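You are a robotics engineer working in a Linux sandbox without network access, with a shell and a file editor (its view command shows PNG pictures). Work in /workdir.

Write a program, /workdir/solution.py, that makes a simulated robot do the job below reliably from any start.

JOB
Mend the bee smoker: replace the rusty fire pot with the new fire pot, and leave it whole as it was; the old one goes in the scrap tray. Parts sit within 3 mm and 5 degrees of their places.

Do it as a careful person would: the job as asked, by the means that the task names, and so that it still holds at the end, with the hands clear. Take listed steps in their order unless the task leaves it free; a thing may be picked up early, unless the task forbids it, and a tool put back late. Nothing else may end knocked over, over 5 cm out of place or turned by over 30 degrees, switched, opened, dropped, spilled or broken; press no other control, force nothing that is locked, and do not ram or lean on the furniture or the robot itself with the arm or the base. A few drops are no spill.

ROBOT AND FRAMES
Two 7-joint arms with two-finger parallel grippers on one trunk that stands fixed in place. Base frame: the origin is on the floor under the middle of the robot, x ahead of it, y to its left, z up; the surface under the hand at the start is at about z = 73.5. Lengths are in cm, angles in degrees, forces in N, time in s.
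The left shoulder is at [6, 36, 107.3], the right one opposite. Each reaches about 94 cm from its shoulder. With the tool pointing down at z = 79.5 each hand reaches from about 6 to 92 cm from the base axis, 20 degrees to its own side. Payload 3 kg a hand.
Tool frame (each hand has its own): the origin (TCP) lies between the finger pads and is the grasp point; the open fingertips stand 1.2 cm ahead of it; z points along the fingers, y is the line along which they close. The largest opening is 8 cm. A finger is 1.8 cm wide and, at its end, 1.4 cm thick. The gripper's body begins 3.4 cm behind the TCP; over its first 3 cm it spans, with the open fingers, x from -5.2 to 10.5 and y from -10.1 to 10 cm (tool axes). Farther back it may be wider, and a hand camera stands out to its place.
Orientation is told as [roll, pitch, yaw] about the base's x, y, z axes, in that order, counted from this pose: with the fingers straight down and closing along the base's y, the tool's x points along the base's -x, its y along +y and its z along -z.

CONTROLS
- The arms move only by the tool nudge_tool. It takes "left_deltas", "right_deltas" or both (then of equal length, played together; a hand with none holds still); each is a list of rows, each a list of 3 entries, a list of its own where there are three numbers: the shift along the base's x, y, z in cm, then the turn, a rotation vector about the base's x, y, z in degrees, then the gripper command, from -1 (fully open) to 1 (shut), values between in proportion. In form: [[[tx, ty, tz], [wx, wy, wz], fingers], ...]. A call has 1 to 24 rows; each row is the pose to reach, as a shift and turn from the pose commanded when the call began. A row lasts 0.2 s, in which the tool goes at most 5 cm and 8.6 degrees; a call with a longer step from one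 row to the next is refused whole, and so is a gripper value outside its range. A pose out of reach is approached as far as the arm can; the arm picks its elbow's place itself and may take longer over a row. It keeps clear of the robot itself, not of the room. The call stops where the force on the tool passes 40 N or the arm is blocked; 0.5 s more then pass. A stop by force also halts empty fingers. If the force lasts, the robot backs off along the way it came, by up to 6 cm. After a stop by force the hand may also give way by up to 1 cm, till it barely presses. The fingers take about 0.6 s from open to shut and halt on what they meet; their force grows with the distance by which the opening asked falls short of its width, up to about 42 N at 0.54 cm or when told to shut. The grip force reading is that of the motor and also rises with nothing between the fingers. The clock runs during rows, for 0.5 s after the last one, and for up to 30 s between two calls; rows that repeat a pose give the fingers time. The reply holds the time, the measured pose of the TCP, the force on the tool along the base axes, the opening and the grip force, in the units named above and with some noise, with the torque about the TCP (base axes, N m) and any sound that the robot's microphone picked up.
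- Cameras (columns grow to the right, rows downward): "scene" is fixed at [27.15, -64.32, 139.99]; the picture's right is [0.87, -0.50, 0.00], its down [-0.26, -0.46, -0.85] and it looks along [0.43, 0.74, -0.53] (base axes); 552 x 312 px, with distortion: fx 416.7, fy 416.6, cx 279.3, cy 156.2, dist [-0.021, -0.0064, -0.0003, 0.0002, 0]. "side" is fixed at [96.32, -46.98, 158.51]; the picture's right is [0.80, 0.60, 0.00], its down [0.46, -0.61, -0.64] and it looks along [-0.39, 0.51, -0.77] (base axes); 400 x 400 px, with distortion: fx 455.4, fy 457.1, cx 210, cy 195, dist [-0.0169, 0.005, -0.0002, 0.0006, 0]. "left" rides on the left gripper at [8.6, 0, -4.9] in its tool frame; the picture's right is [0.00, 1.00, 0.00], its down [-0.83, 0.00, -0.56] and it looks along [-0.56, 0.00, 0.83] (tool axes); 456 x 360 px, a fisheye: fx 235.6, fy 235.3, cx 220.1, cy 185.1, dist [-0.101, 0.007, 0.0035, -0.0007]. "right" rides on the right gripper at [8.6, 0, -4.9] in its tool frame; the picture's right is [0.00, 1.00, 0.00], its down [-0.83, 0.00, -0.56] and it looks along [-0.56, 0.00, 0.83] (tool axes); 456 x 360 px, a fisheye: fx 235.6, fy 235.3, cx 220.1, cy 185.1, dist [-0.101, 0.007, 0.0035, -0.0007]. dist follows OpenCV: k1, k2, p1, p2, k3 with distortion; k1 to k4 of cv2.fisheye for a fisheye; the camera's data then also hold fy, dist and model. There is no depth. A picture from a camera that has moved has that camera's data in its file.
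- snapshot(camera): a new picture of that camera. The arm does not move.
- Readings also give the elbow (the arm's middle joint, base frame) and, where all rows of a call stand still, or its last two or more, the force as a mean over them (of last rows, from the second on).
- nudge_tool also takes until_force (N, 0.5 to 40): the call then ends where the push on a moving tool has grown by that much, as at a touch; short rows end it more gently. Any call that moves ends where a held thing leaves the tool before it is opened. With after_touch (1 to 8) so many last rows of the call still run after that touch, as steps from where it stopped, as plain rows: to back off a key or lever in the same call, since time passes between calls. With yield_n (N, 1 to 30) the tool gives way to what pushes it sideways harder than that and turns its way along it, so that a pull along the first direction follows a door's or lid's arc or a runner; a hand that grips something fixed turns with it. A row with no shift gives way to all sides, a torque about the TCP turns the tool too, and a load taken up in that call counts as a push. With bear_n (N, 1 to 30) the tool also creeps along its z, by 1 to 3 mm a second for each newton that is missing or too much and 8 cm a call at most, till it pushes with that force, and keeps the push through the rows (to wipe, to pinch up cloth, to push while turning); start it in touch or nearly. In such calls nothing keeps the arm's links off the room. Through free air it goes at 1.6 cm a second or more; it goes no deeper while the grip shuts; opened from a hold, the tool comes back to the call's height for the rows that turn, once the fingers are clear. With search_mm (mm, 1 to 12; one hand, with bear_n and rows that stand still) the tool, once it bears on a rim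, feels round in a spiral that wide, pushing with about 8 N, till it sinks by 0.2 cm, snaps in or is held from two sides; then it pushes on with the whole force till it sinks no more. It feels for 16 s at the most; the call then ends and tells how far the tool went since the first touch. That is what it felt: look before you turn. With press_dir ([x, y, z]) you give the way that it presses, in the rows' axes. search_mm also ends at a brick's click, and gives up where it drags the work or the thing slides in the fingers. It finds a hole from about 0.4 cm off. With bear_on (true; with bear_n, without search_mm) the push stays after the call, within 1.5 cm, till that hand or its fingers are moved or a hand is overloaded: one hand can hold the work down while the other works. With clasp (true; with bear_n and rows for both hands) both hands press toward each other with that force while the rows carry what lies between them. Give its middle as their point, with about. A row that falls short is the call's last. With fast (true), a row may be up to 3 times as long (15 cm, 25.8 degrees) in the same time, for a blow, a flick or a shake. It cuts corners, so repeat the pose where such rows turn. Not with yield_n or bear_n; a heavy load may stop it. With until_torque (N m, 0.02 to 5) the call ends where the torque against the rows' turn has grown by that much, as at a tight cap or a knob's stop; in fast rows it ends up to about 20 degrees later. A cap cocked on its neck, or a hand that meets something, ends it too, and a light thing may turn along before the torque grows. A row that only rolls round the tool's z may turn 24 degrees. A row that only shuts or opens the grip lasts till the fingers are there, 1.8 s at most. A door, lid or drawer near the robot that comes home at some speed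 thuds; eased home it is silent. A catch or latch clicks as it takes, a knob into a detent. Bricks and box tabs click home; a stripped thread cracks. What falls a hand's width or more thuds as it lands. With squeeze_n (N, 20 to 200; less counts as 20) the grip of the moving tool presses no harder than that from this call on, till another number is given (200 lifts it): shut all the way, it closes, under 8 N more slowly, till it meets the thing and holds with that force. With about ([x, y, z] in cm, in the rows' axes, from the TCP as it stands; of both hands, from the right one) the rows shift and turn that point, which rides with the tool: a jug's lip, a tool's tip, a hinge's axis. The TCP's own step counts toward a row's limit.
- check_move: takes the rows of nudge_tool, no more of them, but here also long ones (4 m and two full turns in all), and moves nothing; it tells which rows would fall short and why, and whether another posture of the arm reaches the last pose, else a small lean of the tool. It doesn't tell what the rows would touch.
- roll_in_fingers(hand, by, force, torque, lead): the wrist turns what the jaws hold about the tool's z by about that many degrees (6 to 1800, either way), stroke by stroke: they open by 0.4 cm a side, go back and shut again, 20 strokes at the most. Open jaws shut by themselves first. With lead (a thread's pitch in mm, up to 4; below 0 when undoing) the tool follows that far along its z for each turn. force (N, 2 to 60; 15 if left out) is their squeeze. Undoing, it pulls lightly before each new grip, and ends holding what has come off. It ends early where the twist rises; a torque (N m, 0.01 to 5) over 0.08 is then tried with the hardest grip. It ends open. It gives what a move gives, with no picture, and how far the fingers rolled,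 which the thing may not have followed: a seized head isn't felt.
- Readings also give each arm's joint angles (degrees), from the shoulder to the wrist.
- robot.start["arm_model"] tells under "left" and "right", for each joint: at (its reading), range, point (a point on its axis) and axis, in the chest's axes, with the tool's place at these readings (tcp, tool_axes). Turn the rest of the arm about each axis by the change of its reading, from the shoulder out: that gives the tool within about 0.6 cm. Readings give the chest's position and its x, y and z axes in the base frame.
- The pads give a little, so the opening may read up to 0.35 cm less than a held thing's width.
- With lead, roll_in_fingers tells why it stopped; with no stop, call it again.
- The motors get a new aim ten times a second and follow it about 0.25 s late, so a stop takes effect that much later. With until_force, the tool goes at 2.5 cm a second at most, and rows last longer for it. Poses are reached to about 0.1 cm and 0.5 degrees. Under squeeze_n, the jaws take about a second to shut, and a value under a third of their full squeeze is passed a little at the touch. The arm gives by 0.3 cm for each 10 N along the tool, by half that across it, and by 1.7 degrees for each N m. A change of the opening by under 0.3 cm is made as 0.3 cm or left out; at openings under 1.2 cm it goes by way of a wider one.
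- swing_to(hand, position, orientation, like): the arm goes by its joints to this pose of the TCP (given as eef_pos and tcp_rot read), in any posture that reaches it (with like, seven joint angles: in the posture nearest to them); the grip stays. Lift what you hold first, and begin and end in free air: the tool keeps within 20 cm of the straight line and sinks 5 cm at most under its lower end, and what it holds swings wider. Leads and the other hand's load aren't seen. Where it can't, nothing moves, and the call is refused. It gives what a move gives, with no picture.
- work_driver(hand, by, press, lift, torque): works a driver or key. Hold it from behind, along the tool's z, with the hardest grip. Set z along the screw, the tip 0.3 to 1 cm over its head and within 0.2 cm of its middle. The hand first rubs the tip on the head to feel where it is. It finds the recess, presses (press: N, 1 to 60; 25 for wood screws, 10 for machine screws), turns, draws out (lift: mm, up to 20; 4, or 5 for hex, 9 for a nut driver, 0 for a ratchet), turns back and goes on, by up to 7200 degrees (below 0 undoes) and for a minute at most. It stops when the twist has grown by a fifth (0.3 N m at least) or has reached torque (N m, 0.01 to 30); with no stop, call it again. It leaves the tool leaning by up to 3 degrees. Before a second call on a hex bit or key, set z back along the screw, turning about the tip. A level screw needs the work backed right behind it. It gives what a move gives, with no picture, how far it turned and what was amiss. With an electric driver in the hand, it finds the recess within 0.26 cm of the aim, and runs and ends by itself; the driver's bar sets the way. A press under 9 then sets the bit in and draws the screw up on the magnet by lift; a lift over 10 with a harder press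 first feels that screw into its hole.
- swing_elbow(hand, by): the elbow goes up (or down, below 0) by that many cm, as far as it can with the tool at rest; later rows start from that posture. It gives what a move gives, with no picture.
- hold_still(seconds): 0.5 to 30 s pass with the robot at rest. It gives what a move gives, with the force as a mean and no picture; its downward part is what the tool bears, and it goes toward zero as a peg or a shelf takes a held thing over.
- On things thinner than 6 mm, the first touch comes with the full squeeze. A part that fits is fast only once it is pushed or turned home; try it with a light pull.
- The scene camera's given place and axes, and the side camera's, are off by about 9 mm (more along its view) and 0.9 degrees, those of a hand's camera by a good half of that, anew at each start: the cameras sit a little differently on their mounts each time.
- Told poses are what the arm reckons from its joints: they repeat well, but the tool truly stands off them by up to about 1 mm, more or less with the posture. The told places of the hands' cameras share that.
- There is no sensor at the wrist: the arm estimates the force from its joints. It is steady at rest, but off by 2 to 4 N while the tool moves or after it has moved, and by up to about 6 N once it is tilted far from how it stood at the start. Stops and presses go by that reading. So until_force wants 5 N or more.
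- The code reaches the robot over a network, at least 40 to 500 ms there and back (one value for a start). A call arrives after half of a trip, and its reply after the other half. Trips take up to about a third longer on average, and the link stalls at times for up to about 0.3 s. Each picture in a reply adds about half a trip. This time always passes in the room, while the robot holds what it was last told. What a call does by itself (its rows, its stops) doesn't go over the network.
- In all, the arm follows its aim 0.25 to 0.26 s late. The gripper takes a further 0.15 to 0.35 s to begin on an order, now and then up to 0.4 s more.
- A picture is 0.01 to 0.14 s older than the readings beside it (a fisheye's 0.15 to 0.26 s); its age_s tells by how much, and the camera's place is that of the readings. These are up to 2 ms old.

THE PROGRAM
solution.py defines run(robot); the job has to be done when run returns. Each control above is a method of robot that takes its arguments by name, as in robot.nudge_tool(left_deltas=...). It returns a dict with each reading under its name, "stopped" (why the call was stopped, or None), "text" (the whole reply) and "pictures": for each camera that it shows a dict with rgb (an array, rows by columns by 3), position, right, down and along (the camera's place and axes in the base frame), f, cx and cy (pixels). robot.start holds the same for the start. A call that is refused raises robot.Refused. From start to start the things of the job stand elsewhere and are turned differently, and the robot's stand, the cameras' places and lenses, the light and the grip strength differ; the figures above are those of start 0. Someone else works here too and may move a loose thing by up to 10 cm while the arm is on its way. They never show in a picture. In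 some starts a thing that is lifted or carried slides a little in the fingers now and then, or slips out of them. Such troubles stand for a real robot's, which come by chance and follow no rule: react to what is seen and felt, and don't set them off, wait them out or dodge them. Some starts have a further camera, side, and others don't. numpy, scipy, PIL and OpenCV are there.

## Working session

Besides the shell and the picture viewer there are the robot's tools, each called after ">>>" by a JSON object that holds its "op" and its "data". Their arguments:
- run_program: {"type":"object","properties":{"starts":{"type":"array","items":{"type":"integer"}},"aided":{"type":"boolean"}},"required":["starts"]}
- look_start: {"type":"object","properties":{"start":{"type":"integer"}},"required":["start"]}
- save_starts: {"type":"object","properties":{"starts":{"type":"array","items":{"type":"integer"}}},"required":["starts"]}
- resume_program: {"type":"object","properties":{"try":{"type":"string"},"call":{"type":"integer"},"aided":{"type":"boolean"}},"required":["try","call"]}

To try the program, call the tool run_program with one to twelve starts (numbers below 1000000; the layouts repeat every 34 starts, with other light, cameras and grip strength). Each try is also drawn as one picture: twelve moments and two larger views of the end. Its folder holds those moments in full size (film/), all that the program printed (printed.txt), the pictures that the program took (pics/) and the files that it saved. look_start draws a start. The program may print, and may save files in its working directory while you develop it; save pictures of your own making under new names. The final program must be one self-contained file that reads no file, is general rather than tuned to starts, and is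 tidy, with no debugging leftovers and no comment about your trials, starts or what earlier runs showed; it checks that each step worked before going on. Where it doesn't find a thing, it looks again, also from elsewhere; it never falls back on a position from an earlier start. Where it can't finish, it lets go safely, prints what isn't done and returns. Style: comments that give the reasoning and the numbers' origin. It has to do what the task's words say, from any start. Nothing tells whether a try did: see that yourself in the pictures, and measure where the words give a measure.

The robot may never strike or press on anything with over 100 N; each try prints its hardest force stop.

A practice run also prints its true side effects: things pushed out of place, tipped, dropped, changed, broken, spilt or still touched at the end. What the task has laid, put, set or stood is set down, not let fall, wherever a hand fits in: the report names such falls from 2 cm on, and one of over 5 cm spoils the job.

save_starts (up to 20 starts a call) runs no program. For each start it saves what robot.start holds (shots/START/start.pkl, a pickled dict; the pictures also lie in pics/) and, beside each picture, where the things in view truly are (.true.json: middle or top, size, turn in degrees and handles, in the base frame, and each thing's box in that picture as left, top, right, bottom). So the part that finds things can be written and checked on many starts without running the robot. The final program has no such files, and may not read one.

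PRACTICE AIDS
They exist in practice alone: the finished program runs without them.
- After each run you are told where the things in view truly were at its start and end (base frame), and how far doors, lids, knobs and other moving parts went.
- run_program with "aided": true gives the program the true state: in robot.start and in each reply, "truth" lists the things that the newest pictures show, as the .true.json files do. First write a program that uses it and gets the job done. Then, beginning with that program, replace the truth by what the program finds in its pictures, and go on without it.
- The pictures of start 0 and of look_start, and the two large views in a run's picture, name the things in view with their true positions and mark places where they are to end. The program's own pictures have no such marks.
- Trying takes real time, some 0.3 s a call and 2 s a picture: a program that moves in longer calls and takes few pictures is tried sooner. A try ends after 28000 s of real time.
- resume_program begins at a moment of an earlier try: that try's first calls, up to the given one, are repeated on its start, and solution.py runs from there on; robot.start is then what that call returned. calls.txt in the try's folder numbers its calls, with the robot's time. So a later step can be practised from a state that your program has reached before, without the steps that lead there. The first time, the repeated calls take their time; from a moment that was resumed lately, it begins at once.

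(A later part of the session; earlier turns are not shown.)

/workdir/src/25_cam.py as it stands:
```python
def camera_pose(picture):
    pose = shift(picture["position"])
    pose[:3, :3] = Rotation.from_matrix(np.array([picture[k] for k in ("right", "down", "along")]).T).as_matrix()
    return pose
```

```bash
cd /workdir && ls && wc -l src/* && cat build.sh && cat src/00_head.py src/10_things.py
```

```text
aided.py
ba.py
build.sh
cam.py
crop.py
cs.py
data.py
dbg.py
dims.pkl
dump.py
e1.py
e2.py
e3.py
e4.py
e5.py
e6.py
e7.py
e8.py
e9.py
f1.py
f2.py
fake.py
g1.py
h1.py
k1.py
k10.py
k11.py
k12.py
k13.py
k14.py
k15.py
k16.py
k17.py
k18.py
k19.py
k2.py
k3.py
k4.py
k5.py
k6.py
k7.py
k8.py
k9.py
l1.py
l2.py
l3.py
lay.py
lib0.py
m2.py
mkres.py
ml.py
mont.py
mounts.pkl
mv.py
off.py
old
p1.py
pics
probe.py
runs
s1.py
s2.py
shapes.py
shots
slips.py
solution.py
src
start0
sub.py
t.py
t1.py
t2.py
test_wall.py
trs.sh
v
v1.py
v2.py
zz.py
  102 src/00_head.py
  259 src/10_things.py
  106 src/20_kin.py
    6 src/25_cam.py
  175 src/30_motion.py
  243 src/40_vision.py
  137 src/45_eyes.py
  288 src/50_job.py
  278 src/60_steps.py
 1594 total
#!/bin/bash
# build.sh out extra... : concatenates the sources
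out=$1; shift
cat src/00_head.py src/10_things.py src/20_kin.py src/25_cam.py src/30_motion.py src/40_vision.py src/45_eyes.py src/50_job.py src/60_steps.py "$@" > $out
"""Mends the bee smoker: nozzle off, rusty fire pot into the scrap tray, new fire pot in, nozzle on.

Lengths are in cm and angles in degrees. A pose is a 4 x 4 matrix in the base frame; most helpers also take
stacks of poses, so that hundreds of grasps or paths can be weighed at once.
"""
from collections import namedtuple
from contextlib import suppress

import cv2
import numpy as np
from scipy import ndimage
from scipy.spatial import ConvexHull, cKDTree
from scipy.spatial.transform import Rotation

BENCH = 73.5                                  # height of the bench top, from the task
FULL_OPENING = 8.0                            # of the fingers, from the task
TOOL_DOWN = np.diag([-1.0, 1.0, -1.0, 1.0])   # the tool at roll = pitch = yaw = 0, from the task
UP = np.array([0.0, 0.0, 1.0])


class Trouble(Exception):
    """A step could not be done or did not work out; it can be tried anew."""


class Hopeless(Exception):
    """The job can't be finished."""


# ---------------------------------------------------------------- poses

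def shift(v):
    v = np.asarray(v, float)
    pose = np.tile(np.eye(4), v.shape[:-1] + (1, 1))
    pose[..., :3, 3] = v
    return pose


def turn(rotvec):
    rotvec = np.asarray(rotvec, float)
    pose = np.tile(np.eye(4), rotvec.shape[:-1] + (1, 1))
    pose[..., :3, :3] = Rotation.from_rotvec(rotvec.reshape(-1, 3), degrees=True).as_matrix().reshape(
        rotvec.shape[:-1] + (3, 3))
    return pose


def spin(angle, axis=2):
    """A turn about a coordinate axis, z unless told otherwise."""
    return turn(np.asarray(angle, float)[..., None] * np.eye(3)[axis])


def lift(height):
    return shift(np.asarray(height, float)[..., None] * UP)


def inverse(pose):
    return np.linalg.inv(pose)


def apply(pose, points):
    return points @ np.swapaxes(pose[..., :3, :3], -1, -2) + pose[..., None, :3, 3]


def place_of(pose):
    return pose[..., :3, 3]


def rotvec_between(a, b):
    """The turn, in base axes, that takes pose a to pose b."""
    m = b[..., :3, :3] @ np.swapaxes(a[..., :3, :3], -1, -2)
    return Rotation.from_matrix(m.reshape(-1, 3, 3)).as_rotvec(degrees=True).reshape(m.shape[:-1])


def norm(v):
    return np.linalg.norm(v, axis=-1)


def unit(v):
    return v / np.maximum(norm(v), 1e-9)[..., None]


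def bearing(v):
    return np.degrees(np.arctan2(v[..., 1], v[..., 0]))


def wrap(angle):
    return (angle + 180) % 360 - 180


def tilt_of(pose):
    return np.degrees(np.arccos(np.clip(pose[..., 2, 2], -1, 1)))


def gap_between(a, b):
    """Distance and angle between two poses."""
    return norm(place_of(b) - place_of(a)), norm(rotvec_between(a, b))


def combinations(*choices):
    """Every combination of the choices, as one flat array for each."""
    return [g.ravel() for g in np.meshgrid(*[np.asarray(c, float) for c in choices], indexing="ij")]


# ---------------------------------------------------------------- the things of the job
# Each thing is a few convex parts in a frame of its own, z up, origin under its axis. The sizes are measured
# from pictures of the parts. The smoker's x points from the can to the bellows; the nozzle shares that frame's
# directions, so its spout lies at -x.

POT_RADIUS, POT_HEIGHT = 2.92, 14.5
CAN_FLOOR, CAN_RIM = 0.4, 12.55
BELLOWS_TOP = 12.75
NOZZLE_SEAT = 11.5                            # height of the nozzle's lower edge when it is home
KNOB = np.array([1.16, 0.0, 10.7])            # the point of the wooden knob that is gripped
KNOB_RADIUS = 1.14
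SPOUT = np.array([-4.14, 0.0, 10.8])          # the middle of the nozzle's mouth
TRAY_FLOOR = 0.4
NOWHERE = lift(-500)                          # the pose of a thing not found yet: out of sight and out of the way

# A colour is a range each of lightness, redness and blueness: the logs of green, red / green and blue / green,
# in a picture that has been divided by the colour of the bench. That takes out the light and the camera's cast.
ANY = (-9, 9)
COLOURS = {
    "bench": ((-0.45, 0.4), (-0.07, 0.08), (-0.09, 0.1)),
    "copper": (ANY, (0.15, 9), (-9, -0.03)),
    "rust": ((-9, -0.35), (0.17, 9), (-0.04, 0.2)),
    "leather": ((-1.4, -0.6), (0.04, 0.2), (0.12, 0.32)),
    "black": ((-9, -0.45), (-9, -0.07), (0.2, 9)),
    "jet": ((-9, -1.55), (-9, 0.05), (0.06, 9)),          # black in a shadow, too dark to show its hue
    "grey": ((-0.5, 9), (-9, -0.08), (0.16, 9)),
    "dark": ((-9, -0.45), ANY, ANY),
    "hollow": ((-9, -0.8), ANY, ANY),
}


def ring(radius, z, x=0.0, y=0.0):
    a = np.linspace(0, 2 * np.pi, 48, endpoint=False)
    return np.stack([x + radius * np.cos(a), y + radius * np.sin(a), z + 0 * a], -1)


def prism(outline, half_width):
    """An outline of (x, z) points drawn out along y."""
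    return np.array([(x, y, z) for x, z in outline for y in (-half_width, half_width)], float)


def box(x, y, z):
    return np.stack(combinations(x, y, z), -1)


def thinned(points, spacing):
    """The numbers of those points that are left when one is kept in each cell of a grid."""
    return np.unique((points / spacing).round(), axis=0, return_index=True)[1]


class Solid:
    """A convex part that takes up room and hides what is behind it."""

    def __init__(self, *corners):
        self.corners = np.concatenate(corners)
        hull = ConvexHull(self.corners)
        self.planes = np.unique(hull.equations.round(4), axis=0)
        self.middle = self.corners.mean(0)
        self.radius = norm(self.corners - self.middle).max()
        steps = np.linspace(0, 1, int(4 * self.radius) + 2)
        a, b = combinations(steps, steps)
        skin = (np.stack([a, b, 1 - a - b], -1)[a + b < 1.001] @ self.corners[hull.simplices]).reshape(-1, 3)
        self.skin = skin[thinned(skin, 0.6)]

    def over_planes(self, points):
        """How far the points lie outside each of its faces."""
        return points @ self.planes[:, :3].T + self.planes[:, 3]

    def distance(self, eye, rays):
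        """How far each ray goes from the eye till it meets this part; infinite for those that pass by."""
        far = np.full(len(rays), np.inf)
        near = norm(np.cross(rays, self.middle - eye)) < self.radius
        pace = rays[near] @ self.planes[:, :3].T + 1e-12
        at = -self.over_planes(eye) / pace
        enter, leave = np.where(pace < 0, at, 0).max(-1), np.where(pace > 0, at, np.inf).min(-1)
        far[near] = np.where(enter < leave, enter, np.inf)
        return far


class Patch:
    """Parts of one colour. Pictures show them as an outline, and as spots that have that colour.

    Without a colour only the outline counts. A mirror has its colour only where it reflects the ceiling.
    """

    def __init__(self, colour, *solids, mirror=False):
        self.colour, self.solids, self.mirror = colour, solids, mirror
        spots, normals = [], []
        for solid in solids:
            skin = solid.skin[thinned(solid.skin, max(2.0, solid.radius / 4))]
            for other in solids:
                skin = skin[(other.over_planes(skin).max(-1) > 0.1) | (other is solid)]
            normals.append(unit(np.exp(solid.over_planes(skin) / 0.2) @ solid.planes[:, :3]))
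            spots.append(skin - 0.4 * normals[-1])
        self.spots, self.normals = np.concatenate(spots), np.concatenate(normals)

    def outline(self, eye):
        """Points of the outline as seen from the eye, and at each the direction out of it."""
        points, outward = [], []
        for solid in self.solids:
            p, n = outline_of(solid.corners, eye)
            free = np.ones(len(p), bool)
            for other in self.solids:
                free &= np.isinf(other.distance(eye, unit(p + 0.1 * n - eye))) | (other is solid)
            points.append(p[free])
            outward.append(n[free])
        return np.concatenate(points), np.concatenate(outward)


class Face:
    """A flat patch, which shows from one side only."""
    mirror = False

    def __init__(self, colour, corners, facing=UP):
        self.colour, self.facing = colour, unit(np.asarray(facing, float))
        self.corners = corners + 0.02 * self.facing
        self.middle = self.corners.mean(0)
        rim = self.corners[::max(1, len(corners) // 8)] - self.middle
        self.spots = self.middle + np.concatenate([0.4 * rim, 0.85 * rim])
        self.normals = np.tile(self.facing, (len(self.spots), 1))

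    def outline(self, eye):
        if unit(eye - self.middle) @ self.facing < 0.25:
            return np.zeros((2, 0, 3))
        return outline_of(self.corners, eye)


def outline_of(corners, eye):
    """Points about 3 pixels (0.013 radians) apart on the outline of a convex part, with their outward normals."""
    rays = unit(corners - eye)
    ahead = unit(rays.mean(0))
    if (rays @ ahead).min() < 0.05:
        return np.zeros((2, 0, 3))
    across = unit(np.cross(ahead, np.eye(3)[np.argmin(np.abs(ahead))]))
    flat = (rays / (rays @ ahead)[:, None]) @ np.stack([across, np.cross(ahead, across)], -1)
    loop = cv2.convexHull(flat.astype(np.float32), returnPoints=False)[:, 0]
    a, b = loop, np.roll(loop, -1)
    along = np.concatenate([[0], np.cumsum(norm(rays[b] - rays[a]))])
    at = np.interp(np.arange(0.0065, along[-1], 0.013), along, np.arange(len(along)))
    a, b, share = a[at.astype(int)], b[at.astype(int)], (at % 1)[:, None]
    normals = unit(np.cross(rays[a], rays[b]))
    return corners[a] + share * (corners[b] - corners[a]), -normals * np.sign(normals @ ahead)[:, None]


# A tool pose in a thing's frame, or a stack of them; how thick the thing is there and how far the fingers open for
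# it; and how far they go in along the tool at the end, where they can't come straight down.
Grasp = namedtuple("Grasp", "pose width opening inset", defaults=[0])

# For a part that stands, for one that lies and is to be stood up, and for one that is only moved as it lies.
Grasps = namedtuple("Grasps", "standing lying spare")

STEEP, SLANTED = (0, 12, 25, 40, 55), (35, 45, 55, 65, 75, 90, 105)      # leans of the tool from a part's axis
SHORT = lift(-0.25)                           # what lies is held a little short, so that the tips miss the bench


def across(point, leans, depths=(0,)):
    """Tool poses at something round whose axis goes up through the point. The fingers may close across it in
    any direction, and the tool may lean either way about that direction."""
    direction, lean, depth = combinations(np.arange(0, 360, 15), np.union1d(leans, np.negative(leans)), depths)
    return lift(-depth) @ shift(point) @ spin(direction) @ spin(lean, axis=1) @ TOOL_DOWN


class Thing:
    """Its patches' colours tell roughly where it is, and its outlines tell exactly."""

    def __init__(self, name, solids, patches, outlines, grip=(0, 0, 0), grasps=None):
        self.name, self.solids, self.patches, self.outlines = name, solids, patches, outlines
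        self.grip = np.array(grip, float)       # the point to hold it by
        self.grasps = grasps                    # None for what is never picked up
        self.skin = np.concatenate([s.skin for s in solids])
        self.middle = (self.skin.min(0) + self.skin.max(0)) / 2
        self.local = NOWHERE                    # its pose in the base frame, or in the frame of its holder
        self.holder = None                      # the arm that holds it, or the thing that it sits in or on
        self.fast = False                       # whether it is snapped onto that thing
        self.flat = False                       # whether it stands or lies on a floor in a way that is known
        self.placed = False                     # whether a hand has put it where the job wants it

    @property
    def pose(self):
        return self.local if self.holder is None else self.holder.pose @ self.local

    @property
    def centre(self):
        return apply(self.pose, self.middle[None])[0]

    @property
    def lost(self):
        return self.pose[2, 3] < 0

    @property
    def held(self):
        return isinstance(self.holder, Arm)

    @property
    def fallen(self):
        return tilt_of(self.pose) > 30

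    @property
    def standing(self):
        return self.flat and not self.fallen

    def put(self, pose, holder=None, fast=False, flat=False):
        self.local = pose if holder is None else inverse(holder.pose) @ pose
        self.holder, self.fast, self.flat = holder, fast, flat


def make_pot(name, rusty):
    body = Solid(ring(POT_RADIUS, 0), ring(POT_RADIUS, POT_HEIGHT))
    wall = Patch("rust" if rusty else "grey", body, mirror=not rusty)
    wall.spots, wall.normals = [a[wall.normals[:, 2] < 0.3] for a in (wall.spots, wall.normals)]     # it has no lid
    patches = [wall, Face("hollow", ring(2.62, POT_HEIGHT))]
    top = UP * (POT_HEIGHT - 0.6)
    poses = (across(top, STEEP), across(top, SLANTED, (0, 2.5, 5)) @ SHORT,
             across(top, (45, 65, 90, 115, 135), (0, 3.3, 6.6, 10, 13.3)) @ SHORT)
    return Thing(name, [body], patches, patches, top, Grasps(*[Grasp(p, 2 * POT_RADIUS, FULL_OPENING) for p in poses]))


def make_smoker():
    can = Solid(ring(3.9, 0), ring(3.9, NOZZLE_SEAT))
    shoulder = Solid(ring(4.1, NOZZLE_SEAT), ring(3.4, CAN_RIM))
    boards = [Solid(prism([(5.38, 0), (6.02, 0), (6.02, BELLOWS_TOP), (5.38, BELLOWS_TOP)], 2.82)),
              Solid(prism([(6.7, 0.2), (7.39, 0), (11.17, 12.44), (10.49, 12.65)], 2.82))]
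    leather = Solid(prism([(6.02, 0.5), (6.8, 0.5), (10.4, 12.3), (6.02, 12.3)], 2.6))
    top = Face("leather", prism([(6.06, 12.3), (10.38, 12.3)], 2.6))
    outlines = [top, Face("dark", ring(3.42, 12.4)), *[Patch(None, part) for part in (shoulder, *boards)],
                *[Face(None, ring(4.28, z)) for z in (1.88, 5.88, 9.76)]]                  # the cage's hoops
    return Thing("smoker", [can, shoulder, leather, *boards], [top, Patch("dark", leather)], outlines)


def make_nozzle():
    seam, neck, spout = ring(4.06, 3.9), ring(0.95, 10.0, -3.62), SPOUT + ring(0.93, 0)
    shell = [Solid(ring(4.08, 0), seam), Solid(seam, neck), Solid(neck, spout)]
    stem = Solid(ring(0.35, 6, KNOB[0]), ring(0.35, 9, KNOB[0]))
    knob = Solid(*[ring(r, z, KNOB[0]) for r, z in ((0.74, 9), (KNOB_RADIUS, 9.4), (KNOB_RADIUS, 11.6), (0.74, 12))])
    patches = [Patch("copper", *shell), Face("black", spout)]
    by_knob = [Grasp(p, 2 * KNOB_RADIUS, 3.8) for p in (across(KNOB, STEEP), across(KNOB, SLANTED) @ SHORT)]
    # Where the knob can't be got at, the open end mostly can: one finger goes inside, and they pinch the wall.
    place, lean, roll = combinations(np.arange(0, 360, 15), np.arange(-45, 46, 15), [0, 180])
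    by_wall = Grasp(spin(place) @ shift([0, 4, 0.5]) @ spin(lean, axis=1) @ spin(roll), 0.5, 3.0, 3.0)
    return Thing("nozzle", [*shell, stem, knob], patches, [*patches, Patch(None, knob)], KNOB,
                 Grasps(*by_knob, by_wall))


def make_tray():
    walls = [Solid(box((s * 9.1, s * 9.5), (-6.5, 6.5), (0, 3))) for s in (-1, 1)]
    walls += [Solid(box((-9.5, 9.5), (s * 6.1, s * 6.5), (0, 3))) for s in (-1, 1)]
    rounded = Solid(*[ring(1.1 + z / 15, z, x, y)[::4] for x, y, z in box((-8.1, 8.1), (-5.1, 5.1), (0, 3.02))])
    patches = [Patch("black", rounded)]
    return Thing("scrap tray", walls, patches, patches)


def make_leaflet():
    """A sheet that leans at 60 degrees. The wall has its colour, so it is known by its drawing from above."""
    def drawn(colour, corners):
        return Face(colour, apply(spin(-60, axis=1), corners), spin(-60, axis=1)[:3, 2])
    stand = Solid(prism([(0, 0), (19.3, 0), (15.3, 26.5)], 21))
    patches = [drawn("rust", ring(4.7, 0, 6.9, -6.6)), drawn("dark", box((3.7, 9.9), (-19, -12.7), [0])),
               drawn("dark", box((16.5, 23), (10.5, 18), [0])), drawn("grey", box((0, 15, 30.6), (-21, 21), [0]))]
    return Thing("leaflet", [stand], patches, patches[:2] + patches[3:])
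```

```bash
cd /workdir && cat src/20_kin.py src/25_cam.py src/30_motion.py
```

```text
# ---------------------------------------------------------------- the arms' geometry

def hand_balls(opening, inward):
    """Balls (x, y, z, radius) that cover a hand in its tool frame; sizes from the task and from its pictures."""
    balls = [(0, s * (opening / 2 + y), z, r) for s in (-1, 1)
             for y, z, r in ((0.7, 0.3, 0.9), (0.8, -0.9, 1.0), (1.4, -2.2, 1.3))]           # fingers
    balls += [(x, y, -4.6, 1.3) for x in (-1, 1) for y in np.linspace(-9, 9, 13)]            # face of the body
    balls += [(0, y, z, 3.2) for y in np.linspace(-7.4, 7.4, 7) for z in (-6.8, -8.6)]       # body
    balls += [(-4.1, y, z, 1.4) for y in (-1, 1) for z in (-6.1, -8.2)]                      # box on its back
    balls += [(9.1, 0, -5.9, 2.2), (6.6, 0, -7.8, 1.2), (4.6, 0, -9.2, 1.2)]                 # camera and stick
    balls += [(0, 0, z, 4.9) for z in (-12.5, -16, -20, -24.5)]                              # flange, last joint
    balls += [(x, -6.3 * inward, -12.3, 2.8) for x in (-1.4, 1.4)]                           # its handle
    balls += [(0, 6.5 * inward, -11.3, 2.0)]                                                 # cable
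    return np.array(balls, float)


class Chain:
    """Kinematics of one arm, from the model that the robot gives."""

    def __init__(self, start, side):
        model = start["arm_model"][side]
        chest = shift(start["chest position"])
        chest[:3, :3] = np.array(start["chest axes"]).T
        self.zero = np.array(model["at"], float)
        self.axes = unit(np.array(model["axis"]) @ chest[:3, :3].T)
        self.points = apply(chest, np.array(model["point"], float))
        self.low, self.high = np.array(model["range"], float).T
        tool = shift(model["tcp"])
        tool[:3, :3] = Rotation.from_matrix(np.array(model["tool_axes"]).T).as_matrix()
        self.tool = chest @ tool
        self.shoulder = self.points[0]
        self.inward = -np.sign(self.shoulder[1])            # the sense of a turn toward the other arm
        self.cross = np.cross(np.eye(3), self.axes[:, None, :])

    def forward(self, joints):
        """The tool's pose, and a point and the axis of each joint."""
        angle = np.radians(joints - self.zero)[..., None, None]
        rot, offset, points, axes = np.eye(3), np.zeros(joints.shape[:-1] + (3,)), [], []
        for i, k in enumerate(self.cross):
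            points.append(rot @ self.points[i] + offset)
            rot = rot @ (np.eye(3) + np.sin(angle[..., i, :, :]) * k + (1 - np.cos(angle[..., i, :, :])) * (k @ k))
            offset = points[-1] - rot @ self.points[i]
            axes.append(rot @ self.axes[i])
        pose = shift(offset)
        pose[..., :3, :3] = rot
        return pose @ self.tool, np.stack(points, -2), np.stack(axes, -2)

    def follow(self, joints, path):
        """Joint angles along a path, and how far the tool stays behind it (cm, with 3 degrees counted as 1 cm).

        The robot takes the least joint motion for each step, and so does this, hence both get the same elbow.
        """
        joints = np.broadcast_to(joints, path.shape[1:-2] + (7,))
        track, lag = [], []
        for goal in path:
            for _ in range(8):
                pose, points, axes = self.forward(joints)
                error = np.concatenate([(place_of(goal) - place_of(pose)) / 100,
                                        np.radians(rotvec_between(pose, goal))], -1)
                behind = 100 * norm(error[..., :3]) + np.degrees(norm(error[..., 3:])) / 3
                if behind.max() < 0.05:
                    break
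                jac = np.concatenate([np.cross(axes, place_of(pose)[..., None, :] - points) / 100, axes], -1)
                step = jac @ np.linalg.solve(np.swapaxes(jac, -1, -2) @ jac + 3e-5 * np.eye(6), error[..., None])
                joints = np.clip(joints + np.clip(np.degrees(step[..., 0]), -25, 25), self.low, self.high)
            track.append(joints)
            lag.append(behind)
        return np.array(track), np.array(lag)

    def slack(self, joints):
        """Degrees left to the nearest joint limit. The arm is at full stretch with its elbow at 27 degrees."""
        return np.minimum(np.minimum(joints - self.low, self.high - joints).min(-1), joints[..., 3] - 27)

    def balls(self, joints, opening):
        """Centres and radii of balls that cover the arm from the elbow on."""
        pose, points, axes = self.forward(joints)
        hand = hand_balls(opening, self.inward)
        elbow, wrist, aside = points[..., 3, :], points[..., 5, :], axes[..., 5, :] * self.inward
        back = axes[..., 4, :] * np.sign(self.axes[4] @ (self.points[3] - self.points[5]))
        # The forearm reaches the wrist by a yoke on one side, which stands 13 cm off its axis.
        links = [(wrist, 5.6), (wrist + 7.2 * aside, 6.2), (wrist + 8 * back + 6.5 * aside, 5.6),
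                 (wrist + 15 * back + 3.5 * aside, 6.2), (wrist + 22 * back, 6.5), (wrist + 30 * back, 7.0),
                 (elbow + 4 * aside, 8.0), (elbow - 4 * aside, 8.0)]
        centres = np.concatenate([apply(pose, hand[:, :3]), np.stack([c for c, _ in links], -2)], -2)
        return centres, np.concatenate([hand[:, 3], [r for _, r in links]])

    def to_polar(self, pose):
        """A tool pose as reach, bearing and height from the shoulder, then lean (two numbers) and roll.

        Ways that are straight in these numbers suit the joints. Roll is counted so that it stays in the last
        joint's range, whose middle lies 45 degrees inward; the hand turns the long way round where it must.
        """
        offset = place_of(pose) - self.shoulder
        angle = bearing(offset)
        rest = spin(-angle) @ pose @ TOOL_DOWN
        lean = unit(np.cross(UP, rest[..., :3, 2])) * tilt_of(rest)[..., None]
        roll = bearing((turn(-lean) @ rest)[..., :3, 0])
        roll = 45 * self.inward + wrap(roll - 45 * self.inward)
        return np.stack([norm(offset[..., :2]), angle, offset[..., 2], lean[..., 0], lean[..., 1], roll], -1)

    def from_polar(self, polar):
        reach, angle, height, lean_x, lean_y, roll = np.moveaxis(np.asarray(polar, float), -1, 0)
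        return (shift(self.shoulder) @ spin(angle) @ shift(np.stack([reach, 0 * reach, height], -1))
                @ turn(np.stack([lean_x, lean_y, 0 * reach], -1)) @ spin(roll) @ TOOL_DOWN)


def camera_pose(picture):
    pose = shift(picture["position"])
    pose[:3, :3] = Rotation.from_matrix(np.array([picture[k] for k in ("right", "down", "along")]).T).as_matrix()
    return pose


# ---------------------------------------------------------------- moving the arms

ROW_SHIFT, ROW_TURN = 4.5, 8.0                # a little under the 5 cm and 8.6 degrees that a row may hold
CALL_ROWS = 24
HOVER = 6.0                                   # the hand stops this far over a grasp to look at it


def want(value, enough):
    """A cost that is 0 where the value is enough and grows to 1 where it has come down to nothing."""
    return np.clip(1 - value / enough, 0, 3) ** 2


class Arm:
    """One arm: its readings, and the rows that move it."""

    def __init__(self, robot, side, listen):
        self.robot, self.side, self.listen = robot, side, listen
        self.chain = Chain(robot.start, side)
        self.read(robot.start)
        self.fingers = max(1 - 2 * self.opening / FULL_OPENING, -1)
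        self.mount = inverse(self.pose) @ camera_pose(robot.start["pictures"][side])
        self.grasp = Grasp(None, 0, 0)          # the latest that it went for

    def read(self, reply):
        self.pose = shift(reply[self.side + "_eef_pos"])
        self.pose[:3, :3] = Rotation.from_euler("xyz", reply[self.side + "_tcp_rot"], degrees=True).as_matrix()
        self.pose = self.pose @ TOOL_DOWN
        self.joints = np.array(reply[self.side + "_joint angles"], float)
        self.opening = reply[self.side + "_width"]
        self.force = np.array(reply[self.side + "_force"], float)

    def balls(self):
        return self.chain.balls(self.joints, self.opening)

    def play(self, poses, **options):
        """Sends the poses as rows, counted from the measured pose. Returns the last reply."""
        for first in range(0, len(poses), CALL_ROWS):
            part = np.asarray(poses[first:first + CALL_ROWS])
            rows = [[move.tolist(), twist.tolist(), float(self.fingers)] for move, twist in
                    zip(place_of(part) - place_of(self.pose), rotvec_between(self.pose, part))]
            reply = self.robot.nudge_tool(**{self.side + "_deltas": rows}, **options)
            self.listen(reply)
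            if reply["stopped"] or gap_between(self.pose, part[-1])[0] > 2:
                break
        return reply

    def trace(self, path, pace=1.0, **options):
        """Goes along the path at this share of the top speed, starting and ending gently."""
        path = np.concatenate([self.pose[None], path])
        far, angle = gap_between(path[:-1], path[1:])
        along = np.concatenate([[0], np.cumsum(np.maximum(far / ROW_SHIFT, angle / ROW_TURN) + 1e-6)])
        count = int(np.ceil(along[-1] / pace)) + 2
        speed = np.minimum(np.minimum(np.arange(1, count + 1), np.arange(count, 0, -1)), 2)
        at = np.interp(np.cumsum(speed) / speed.sum() * along[-1], along, np.arange(len(path)))
        index = np.minimum(at.astype(int), len(path) - 2)
        a, b, share = path[index], path[index + 1], (at - index)[:, None]
        poses = turn(share * rotvec_between(a, b)) @ a
        poses[:, :3, 3] = place_of(a) + share * (place_of(b) - place_of(a))
        return self.play(np.concatenate([poses, poses[-1:]]), **options)

    def glide(self, goal, pace=0.5, **options):
        return self.trace(goal[None], pace, **options)

    def settle(self, goal):
        """Goes straight to a pose nearby and takes out what is left of the error."""
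        for _ in range(3):
            far, angle = gap_between(self.pose, goal)
            if far < 0.08 and angle < 0.4:
                return
            if self.glide(goal)["stopped"]:
                break
        if max(np.array(gap_between(self.pose, goal)) / (0.4, 1.5)) > 1:
            raise Trouble(f"the {self.side} hand did not get to its place")

    def unwind(self):
        """Swings back to the posture of the start, from a wrist that has folded so that no straight way leads out.
        It first goes up to the height of the start, where the swing passes over everything."""
        place, angles, joints = (self.robot.start[self.side + key] for key in ("_eef_pos", "_tcp_rot", "_joint angles"))
        self.glide(lift(max(place[2] - self.pose[2, 3], 0)) @ self.pose)
        self.listen(self.robot.swing_to(hand=self.side, position=place, orientation=angles, like=joints))

    def set_fingers(self, opening):
        """Opens or shuts the fingers and waits for them; they start up to 0.75 s late and take 0.6 s."""
        self.fingers = 1 - 2 * opening / FULL_OPENING
        if opening == 0 or abs(self.opening - opening) > 0.3:
            self.play([self.pose] * 5)

    def back_out(self, opening):
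        """Sets the fingers and leaves a grasp by the way that leads to it."""
        self.set_fingers(opening)
        entry = self.pose @ lift(-self.grasp.inset)
        self.trace([entry, lift(HOVER) @ entry], 0.5)


class Room:
    """What an arm has to keep clear of. Things that it is meant to come near are kept apart from the rest."""

    def __init__(self, things, other_arm=None, near=()):
        def tree(group):
            return cKDTree(np.concatenate([[place_of(NOWHERE)]] + [apply(t.pose, t.skin) for t in group]))
        self.far, self.near = tree([t for t in things if t not in near]), tree([t for t in things if t in near])
        self.other = None if other_arm is None else other_arm.balls()

    @staticmethod
    def gaps(tree, centres, radii):
        return np.minimum(tree.query(centres, distance_upper_bound=radii.max() + 6)[0] - radii, 6).min(-1)

    def clearances(self, centres, radii):
        """The least gap to the far things and to the near ones; the bench counts among the near."""
        far = self.gaps(self.far, centres, radii)
        if self.other is not None:
            far = np.minimum(far, gap_of_balls(centres, radii, *self.other) - 1.5)
        over_bench = (centres[..., 2] - radii - BENCH).min(-1)
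        return far, np.minimum(self.gaps(self.near, centres, radii), over_bench / 2)


def gap_of_balls(a, a_radii, b, b_radii):
    square = (a * a).sum(-1)[..., None] + (b * b).sum(-1)[..., None, :] - 2 * a @ np.swapaxes(b, -1, -2)
    return (np.sqrt(np.maximum(square, 0)) - a_radii[:, None] - b_radii).min((-1, -2))


def sweep(chain, a, b, steps):
    """The way from tool pose a to b that is straight in the arm's polar numbers, without a itself."""
    a, b = np.broadcast_arrays(chain.to_polar(a), chain.to_polar(b))
    return chain.from_polar(np.linspace(a, b, steps + 1)[1:])


def rate(arm, stations, room, opening):
    """Weighs candidates, each a row of stations for the tool (stations x candidates). Gives their costs,
    infinite where out of reach or in the way of something, and the joint angles at the stations."""
    chain = arm.chain
    cost, track = np.zeros(stations.shape[1]), np.tile(arm.joints, stations.shape[:2] + (1,))
    alive = np.flatnonzero((norm(place_of(stations) - 20 * stations[..., :3, 2] - chain.shoulder) < 81).all(0))
    before, joints = arm.pose, arm.joints
    for k, station in enumerate(stations):
        if not len(alive):
            break
        way, lag = chain.follow(joints, sweep(chain, before, station[alive], 4 if k else 8))
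        slack = chain.slack(way[-1])
        far, near = room.clearances(*chain.balls(way[-1], opening))
        cost[alive] = np.maximum(cost[alive], 2 * want(far, 4.5) + want(near, 1.3) + want(slack, 22))
        track[k, alive] = way[-1]
        good = (lag[-1] < 0.2) & (slack > 4) & (far > 0.8) & (near > -0.1)
        alive, before, joints = alive[good], station[alive[good]], way[-1][good]
    return np.where(np.isin(np.arange(len(cost)), alive), cost, np.inf), track


def find_way(arm, goal, room, load=None):
    """A clear path to the goal, in three legs: straight if that is roomy, else by way of a raised or drawn-in
    stretch, or level with one step up or down on the way."""
    chain = arm.chain
    start, end = chain.to_polar(np.stack([arm.pose, goal]))
    rise, back = combinations([-99, -8, -4, 0, 3, 7, 12, 18, 25], [0, 6, 14, 24])
    raised = np.tile(np.stack([start, end])[:, None], (1, len(back), 1))
    raised[..., 0] = np.maximum(raised[..., 0] - back, np.minimum(raised[..., 0], 42))
    raised[..., 2] = np.maximum(raised[..., 2], raised[..., 2].max() + rise)
    stepped = np.tile(np.linspace(start, end, 14)[1:-1], (2, 1, 1))
    stepped[..., 2] = [[start[2]], [end[2]]]
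    a, b = np.concatenate([raised, stepped], 1)
    legs = ((start, a, 12), (a, b, 20), (b, end, 12))
    paths = chain.from_polar(np.concatenate([np.linspace(p, q, steps + 1)[1:] for p, q, steps in legs]))
    track, lag = chain.follow(arm.joints, paths)
    gap = np.minimum(*room.clearances(*chain.balls(track, arm.opening)))
    strides = norm(np.diff(place_of(paths), axis=0, prepend=place_of(paths[:1])))
    cost = strides.sum(0) / 100
    if load is not None:        # Should it fall, it had best fall from low down and well in from the bench's edge.
        points = apply(paths @ load.local, load.skin[::5])
        height = points[..., 2].min(-1) - BENCH
        gap = np.minimum(gap, 2 * np.minimum(room.gaps(room.far, points, np.zeros(1)), height) - 0.8)
        cost += (strides * height).sum(0) / 200 + np.maximum(min(start[0], end[0]) - a[:, 0], 0) / 12
    least = min(1.0, gap[0].max() - 0.3, gap[-1].max() - 0.3)
    cost += 4 * want(gap, 5).mean(0) + 2 * want(gap.min(0), 3) + want(chain.slack(track), 15).max(0)
    cost[(lag.max(0) > 0.6) | (gap.min(0) < least)] = np.inf
    return paths[:, np.argmin(cost)] if np.isfinite(cost.min()) else None
```

```bash
cd /workdir && cat src/40_vision.py
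```

```text
# ---------------------------------------------------------------- measuring in pictures
# Only the hand cameras are used: they can be brought near, and their errors of mounting can be measured.

# How far a pose may be off, in cm along x, y, z and in degrees about them.
SLID = (2.0, 2.0, 0.01, 0.05, 0.05, 8.0)
LOOSE = (1.5, 1.5, 1.0, 8.0, 8.0, 8.0)
GRIPPED = (0.4, 0.06, 0.5, 1.5, 6.0, 1.5)     # in the tool's axes: flat pads let it swing about y, not much else
MOUNTED = (0.5, 0.5, 0.5, 0.6, 0.6, 0.6)      # a hand camera, from the task


def colour_likeness(shade, colour):
    """From 0 to 1: how well these shades (see COLOURS) fit a colour."""
    low, high = np.array(COLOURS[colour], np.float32).T
    inside = np.minimum(shade - low, high - shade) / np.float32([0.3, 0.07, 0.08]) + 0.5
    likeness = np.clip(np.minimum(np.minimum(inside[..., 0], inside[..., 1]), inside[..., 2]), 0, 1)
    return np.maximum(likeness, colour_likeness(shade, "jet")) if colour == "black" else likeness


def sample(image, pixels):
    pixels = pixels.astype(np.float32)
    return cv2.remap(image, pixels, None, cv2.INTER_LINEAR, borderMode=cv2.BORDER_REPLICATE)


class View:
    """A picture of a hand camera, and where the robot stood in it."""

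    def __init__(self, picture, arm, arms):
        self.arm, self.tool = arm, arm.pose
        self.focus, self.centre = np.array([picture["f"], picture["fy"]]), np.array([picture["cx"], picture["cy"]])
        self.lens = [*picture["dist"][::-1], 1]
        rgb = cv2.GaussianBlur(picture["rgb"].astype(np.float32), (0, 0), 0.6)
        self.size = np.array(rgb.shape[1::-1])
        self.balls = [np.concatenate(both) for both in zip(*[a.balls() for a in arms])]
        outside = norm(self.balls[0] - place_of(self.pose)) > self.balls[1] + 1.6      # all but the camera itself
        self.balls = [b[outside] for b in self.balls]
        grid = box(np.arange(42, 100, 2), np.arange(-50, 51, 2), [BENCH])
        bench = sample(rgb, self.pixels(grid)[None])[0][self.shows(grid, [])]
        wooden = (bench[:, 0] > 1.15 * bench[:, 2]) & (bench[:, 0] < 1.4 * bench[:, 1]) & (bench[:, 1] > 60)
        self.image = rgb / (np.median(bench[wooden], 0) if wooden.sum() > 20 else np.float32([185, 155, 110]))
        self.shade = np.log(self.image + 0.08) @ np.float32([[0, 1, 0], [1, -1, -1], [0, 0, 1]])

    @property
    def pose(self):
        return self.tool @ self.arm.mount

    def pixels(self, points):
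        local = (points - place_of(self.pose)) @ self.pose[:3, :3]
        off_axis = np.hypot(local[..., 0], local[..., 1]) + 1e-9
        angle = np.arctan2(off_axis, local[..., 2])
        bent = angle * np.polyval(self.lens, np.minimum(angle, 1.3) ** 2)
        return self.centre + self.focus * local[..., :2] * (bent / off_axis)[..., None]

    def within(self, pixels):
        """Whether they lie in the picture and in the fisheye's circle, which is about 230 pixels in radius."""
        return (np.abs(pixels - self.size / 2) < self.size / 2 - 4).all(-1) & (norm(pixels - self.size / 2) < 220)

    def depth(self, rays, things):
        """How far the camera sees along these rays before the robot or one of the things is in the way."""
        eye, (centres, radii) = place_of(self.pose), self.balls
        along = rays @ (centres - eye).T
        spare = radii ** 2 - norm(centres - eye) ** 2 + along ** 2
        far = np.where((spare > 0) & (along > 0), along - np.sqrt(np.abs(spare)), np.inf).min(-1)
        for thing in things:
            pose = thing.pose
            for solid in thing.solids:
                far = np.minimum(far, solid.distance((eye - place_of(pose)) @ pose[:3, :3], rays @ pose[:3, :3]))
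        return far

    def shows(self, points, things):
        offsets = points - place_of(self.pose)
        return self.within(self.pixels(points)) & (self.depth(unit(offsets), things) > norm(offsets) - 0.1)

    def depth_map(self, things):
        """The same for every fourth pixel; 0 outside the fisheye's circle."""
        pixels = np.stack(np.meshgrid(*[np.arange(0, n, 4) for n in self.size]), -1)
        bent = (pixels - self.centre) / self.focus
        table = np.linspace(0, 1.3, 200)
        angle = np.interp(norm(bent), table * np.polyval(self.lens, table ** 2), table)[..., None]
        rays = np.concatenate([unit(bent) * np.sin(angle), np.cos(angle)], -1) @ self.pose[:3, :3].T
        far = np.minimum(self.depth(rays.reshape(-1, 3), things), 200).reshape(pixels.shape[:2])
        return (far * self.within(pixels)).astype(np.float32)

    def edges(self, thing, things, reach):
        """Looks across the thing's outlines, this many cm each way, for edges that have its colour inside.

        Gives for each visible point of them its place, its normal and its pixels to the cm, and then the
        distance (cm) and the strength (0 to 1) of an edge at each step across.
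        """
        pose, eye = thing.pose, place_of(self.pose)
        outlines = [patch.outline((eye - place_of(pose)) @ pose[:3, :3]) for patch in thing.outlines]
        which = np.concatenate([np.full(len(p), k) for k, (p, _) in enumerate(outlines)])
        points = apply(pose, np.concatenate([p for p, _ in outlines]))
        normals = np.concatenate([n for _, n in outlines]) @ pose[:3, :3].T
        seen = self.shows(points + 0.12 * normals - 0.3 * unit(points - eye), things)
        if seen.sum() < 3:
            return None
        points, normals, which = points[seen], normals[seen], which[seen]
        pixels = self.pixels(points)
        across = (self.pixels(points + 0.01 * normals) - pixels) / 0.01
        scale = norm(across)
        half = int(np.clip(reach * np.median(scale), 4, 45)) + 3
        steps = np.arange(-half, half + 1)
        line = pixels[:, None] + steps[:, None] * unit(across)[:, None]
        colours, shades = sample(self.image, line), sample(self.shade, line)
        slope = norm(colours[:, 2:] - colours[:, :-2])
        before, peak, after = slope[:, 1:-3], slope[:, 2:-2], slope[:, 3:-1]
        place = steps[3:-3] + np.clip((after - before) / (2 * (2 * peak - before - after) + 1e-6), -0.5, 0.5)
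        strength = np.clip(peak / 0.15 - 0.3, 0, 1) * (peak > before) * (peak >= after) * self.within(line[:, 3:-3])
        for k, patch in enumerate(thing.outlines):
            if patch.colour is None or patch.mirror:
                strength[which == k] *= 0.4
            else:
                like = colour_likeness(shades[which == k], patch.colour)
                strength[which == k] *= np.clip(1.5 * (np.maximum(like[:, :-6], like[:, 1:-5])
                                                       - np.minimum(like[:, 5:-1], like[:, 6:])), 0.12, 1)
        return points, normals, scale, place / scale[:, None], strength


def nudged(pose, pivot, twist):
    """The pose after a small shift and turn, told in the axes of the pivot and about its origin."""
    return pivot @ shift(twist[:3]) @ turn(twist[3:]) @ inverse(pivot) @ pose


def lever(pivot, points, normals):
    """How far the points go along their normals for each cm and degree of a twist about the pivot."""
    axes = pivot[:3, :3]
    return np.concatenate([normals @ axes, np.radians(np.cross(points - place_of(pivot), normals) @ axes)], -1)


def align(views, doubts, things, reach):
    """Shifts things, and cameras on their mounts, till the outlines lie on the edges of the views.

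    doubts tells for each thing or arm how far it may be off. Edges count from `reach` cm off at first, and in
    the end only from a pixel or two. Gives for each thing how many points of outline are in sight, and how
    many of them found their edge.
    """
    column = {item: slice(6 * k, 6 * k + 6) for k, item in enumerate(doubts)}
    starts, pivots = {}, {}
    for item in doubts:
        starts[item] = pivots[item] = item.mount if isinstance(item, Arm) else item.local
        if isinstance(item, Thing):
            pivots[item] = np.eye(4) if item.held else shift(apply(item.local, item.grip[None])[0])
    stiffness = 1 / np.concatenate(list(doubts.values())) ** 2
    twist = np.zeros(len(stiffness))
    for blur in np.concatenate([np.geomspace(reach, 0.06, int(4 + 8 * np.sqrt(reach))), [0.06]]):
        hessian, gradient = np.diag(stiffness), -stiffness * twist
        tally = {item: np.zeros(2) for item in doubts if isinstance(item, Thing)}
        for view in views:
            for thing in things:
                mover = thing.holder if thing.fast else thing
                found = view.edges(thing, things, 2.5 * blur) if mover in tally else None
                if found is None:
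                    continue
                points, normals, scale, place, strength = found
                width = np.hypot(blur, 1.2 / scale)
                votes = strength * np.exp(-0.5 * (place / width[:, None]) ** 2)
                total = votes.sum(-1) + 1e-9
                # Neighbouring points share their errors, so it takes about eight to count as one.
                weight = total / (total + 0.25) / (8 * width ** 2 / 4)
                rows = np.zeros((len(points), len(twist)))
                frame = np.eye(4) if mover.holder is None else mover.holder.pose
                rows[:, column[mover]] = lever(frame @ shift(twist[column[mover]][:3]) @ pivots[mover], points, normals)
                if view.arm in column:
                    rows[:, column[view.arm]] = -lever(view.pose, points, normals)
                hessian = hessian + rows.T @ (rows * weight[:, None])
                gradient = gradient + rows.T @ (weight * (votes * place).sum(-1) / total)
                tally[mover] += len(points), (total > 0.2).sum()
        twist += np.linalg.solve(hessian, gradient)
        for item in doubts:
            setattr(item, "mount" if isinstance(item, Arm) else "local",
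                    nudged(starts[item], pivots[item], twist[column[item]]))
    return tally


class Likeness:
    """Tells how well the colours in some views bear out poses of a thing (and of what sits on it)."""

    def __init__(self, views, thing, things):
        group = [thing] + [t for t in things if t.holder is thing]
        self.patches = [(p, np.eye(4)) for p in thing.patches]
        self.patches += [(p, t.local) for t in group[1:] if t.fast for p in t.patches]
        self.views = [(v, v.depth_map([t for t in things if t not in group]),
                       {p.colour: colour_likeness(v.shade, p.colour) for p, _ in self.patches}) for v in views]

    def __call__(self, poses, step=1):
        """From -1 to 1 for each pose; a view that has little of it in sight counts as 0. step leaves out spots."""
        if len(poses) > 8000:
            return np.concatenate([self(part, step) for part in np.array_split(poses, 2)])
        agreed, seen = np.zeros((2, len(self.views), len(poses)))
        for patch, local in self.patches:
            frames = (poses @ local).astype(np.float32)
            spots = apply(frames, patch.spots[::step].astype(np.float32))
            normals = patch.normals[::step].astype(np.float32) @ np.swapaxes(frames[:, :3, :3], 1, 2)
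            for k, (view, depth, likeness) in enumerate(self.views):
                rays, pixels = spots - place_of(view.pose).astype(np.float32), view.pixels(spots)
                far = norm(rays)
                facing = -(rays * normals).sum(-1) / far
                weight = np.clip(2 * facing - 0.2, 0, 1) * (sample(depth, pixels / 4) > far - 1)
                if patch.mirror:
                    weight *= rays[..., 2] / far + 2 * facing * normals[..., 2] > 0.2
                agreed[k] += (weight * (2 * sample(likeness[patch.colour], pixels) - 1)).sum(-1)
                seen[k] += weight.sum(-1)
        return (agreed / (seen + 4 / step)).mean(0)


def distinct(poses, scores, thing, count):
    """The best poses, leaving out each that is much like a better one."""
    marks = apply(poses, np.array([thing.middle, thing.patches[-1].spots.mean(0)]))
    chosen, scores = [], scores.copy()
    while len(chosen) < count and scores.max() > -9:
        chosen.append(np.argmax(scores))
        scores[norm(marks - marks[chosen[-1]]).max(-1) < 3.5] = -9
    return poses[chosen]


def hunt(likeness, thing, poses, doubt):
    """The few poses that fit the colours best: out of the many given, and then bettered by trial and error."""
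    poses = poses[np.argsort(-likeness(poses, 5))[:2500]]
    poses = distinct(poses, likeness(poses), thing, 16)
    chance = np.random.default_rng(0)
    for share in (0.8, 0.6, 0.45, 0.3, 0.2):
        twists = chance.normal(size=(len(poses), 60, 6)) * doubt * (1, 1, 1, 1.6, 1.6, 1.6) * share
        twists[:, 0] = 0
        pivots = shift(apply(poses, thing.middle[None]))
        trials = pivots @ shift(twists[..., :3]) @ turn(twists[..., 3:]) @ inverse(pivots) @ poses[:, None]
        scores = likeness(trials.reshape(-1, 4, 4)).reshape(len(poses), -1)
        poses = trials[np.arange(len(poses)), scores.argmax(1)]
    scores = scores.max(1)
    return list(distinct(poses, np.where(scores > scores.max() - 0.25, scores, -9), thing, 4))


def resting(thing, turns, near, within, height=0, spacing=2.2):
    """Poses of the thing, turned in these ways, round a place; its lowest point is this high over the bench."""
    places = box(np.arange(30, 118, spacing), np.arange(-66, 67, spacing), [BENCH + height])
    places = places[norm((places - near)[:, :2]) < within]
    turns = turns @ shift(-thing.middle)
    turns = lift(-apply(turns, thing.skin)[..., 2].min(-1)) @ turns
    return (shift(places)[:, None] @ turns).reshape(-1, 4, 4)


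def turns_of(headings, tilts=(0,), rolls=(0,)):
    heading, tilt, roll = combinations(headings, tilts, rolls)
    return spin(heading) @ spin(tilt, axis=1) @ spin(roll)
```

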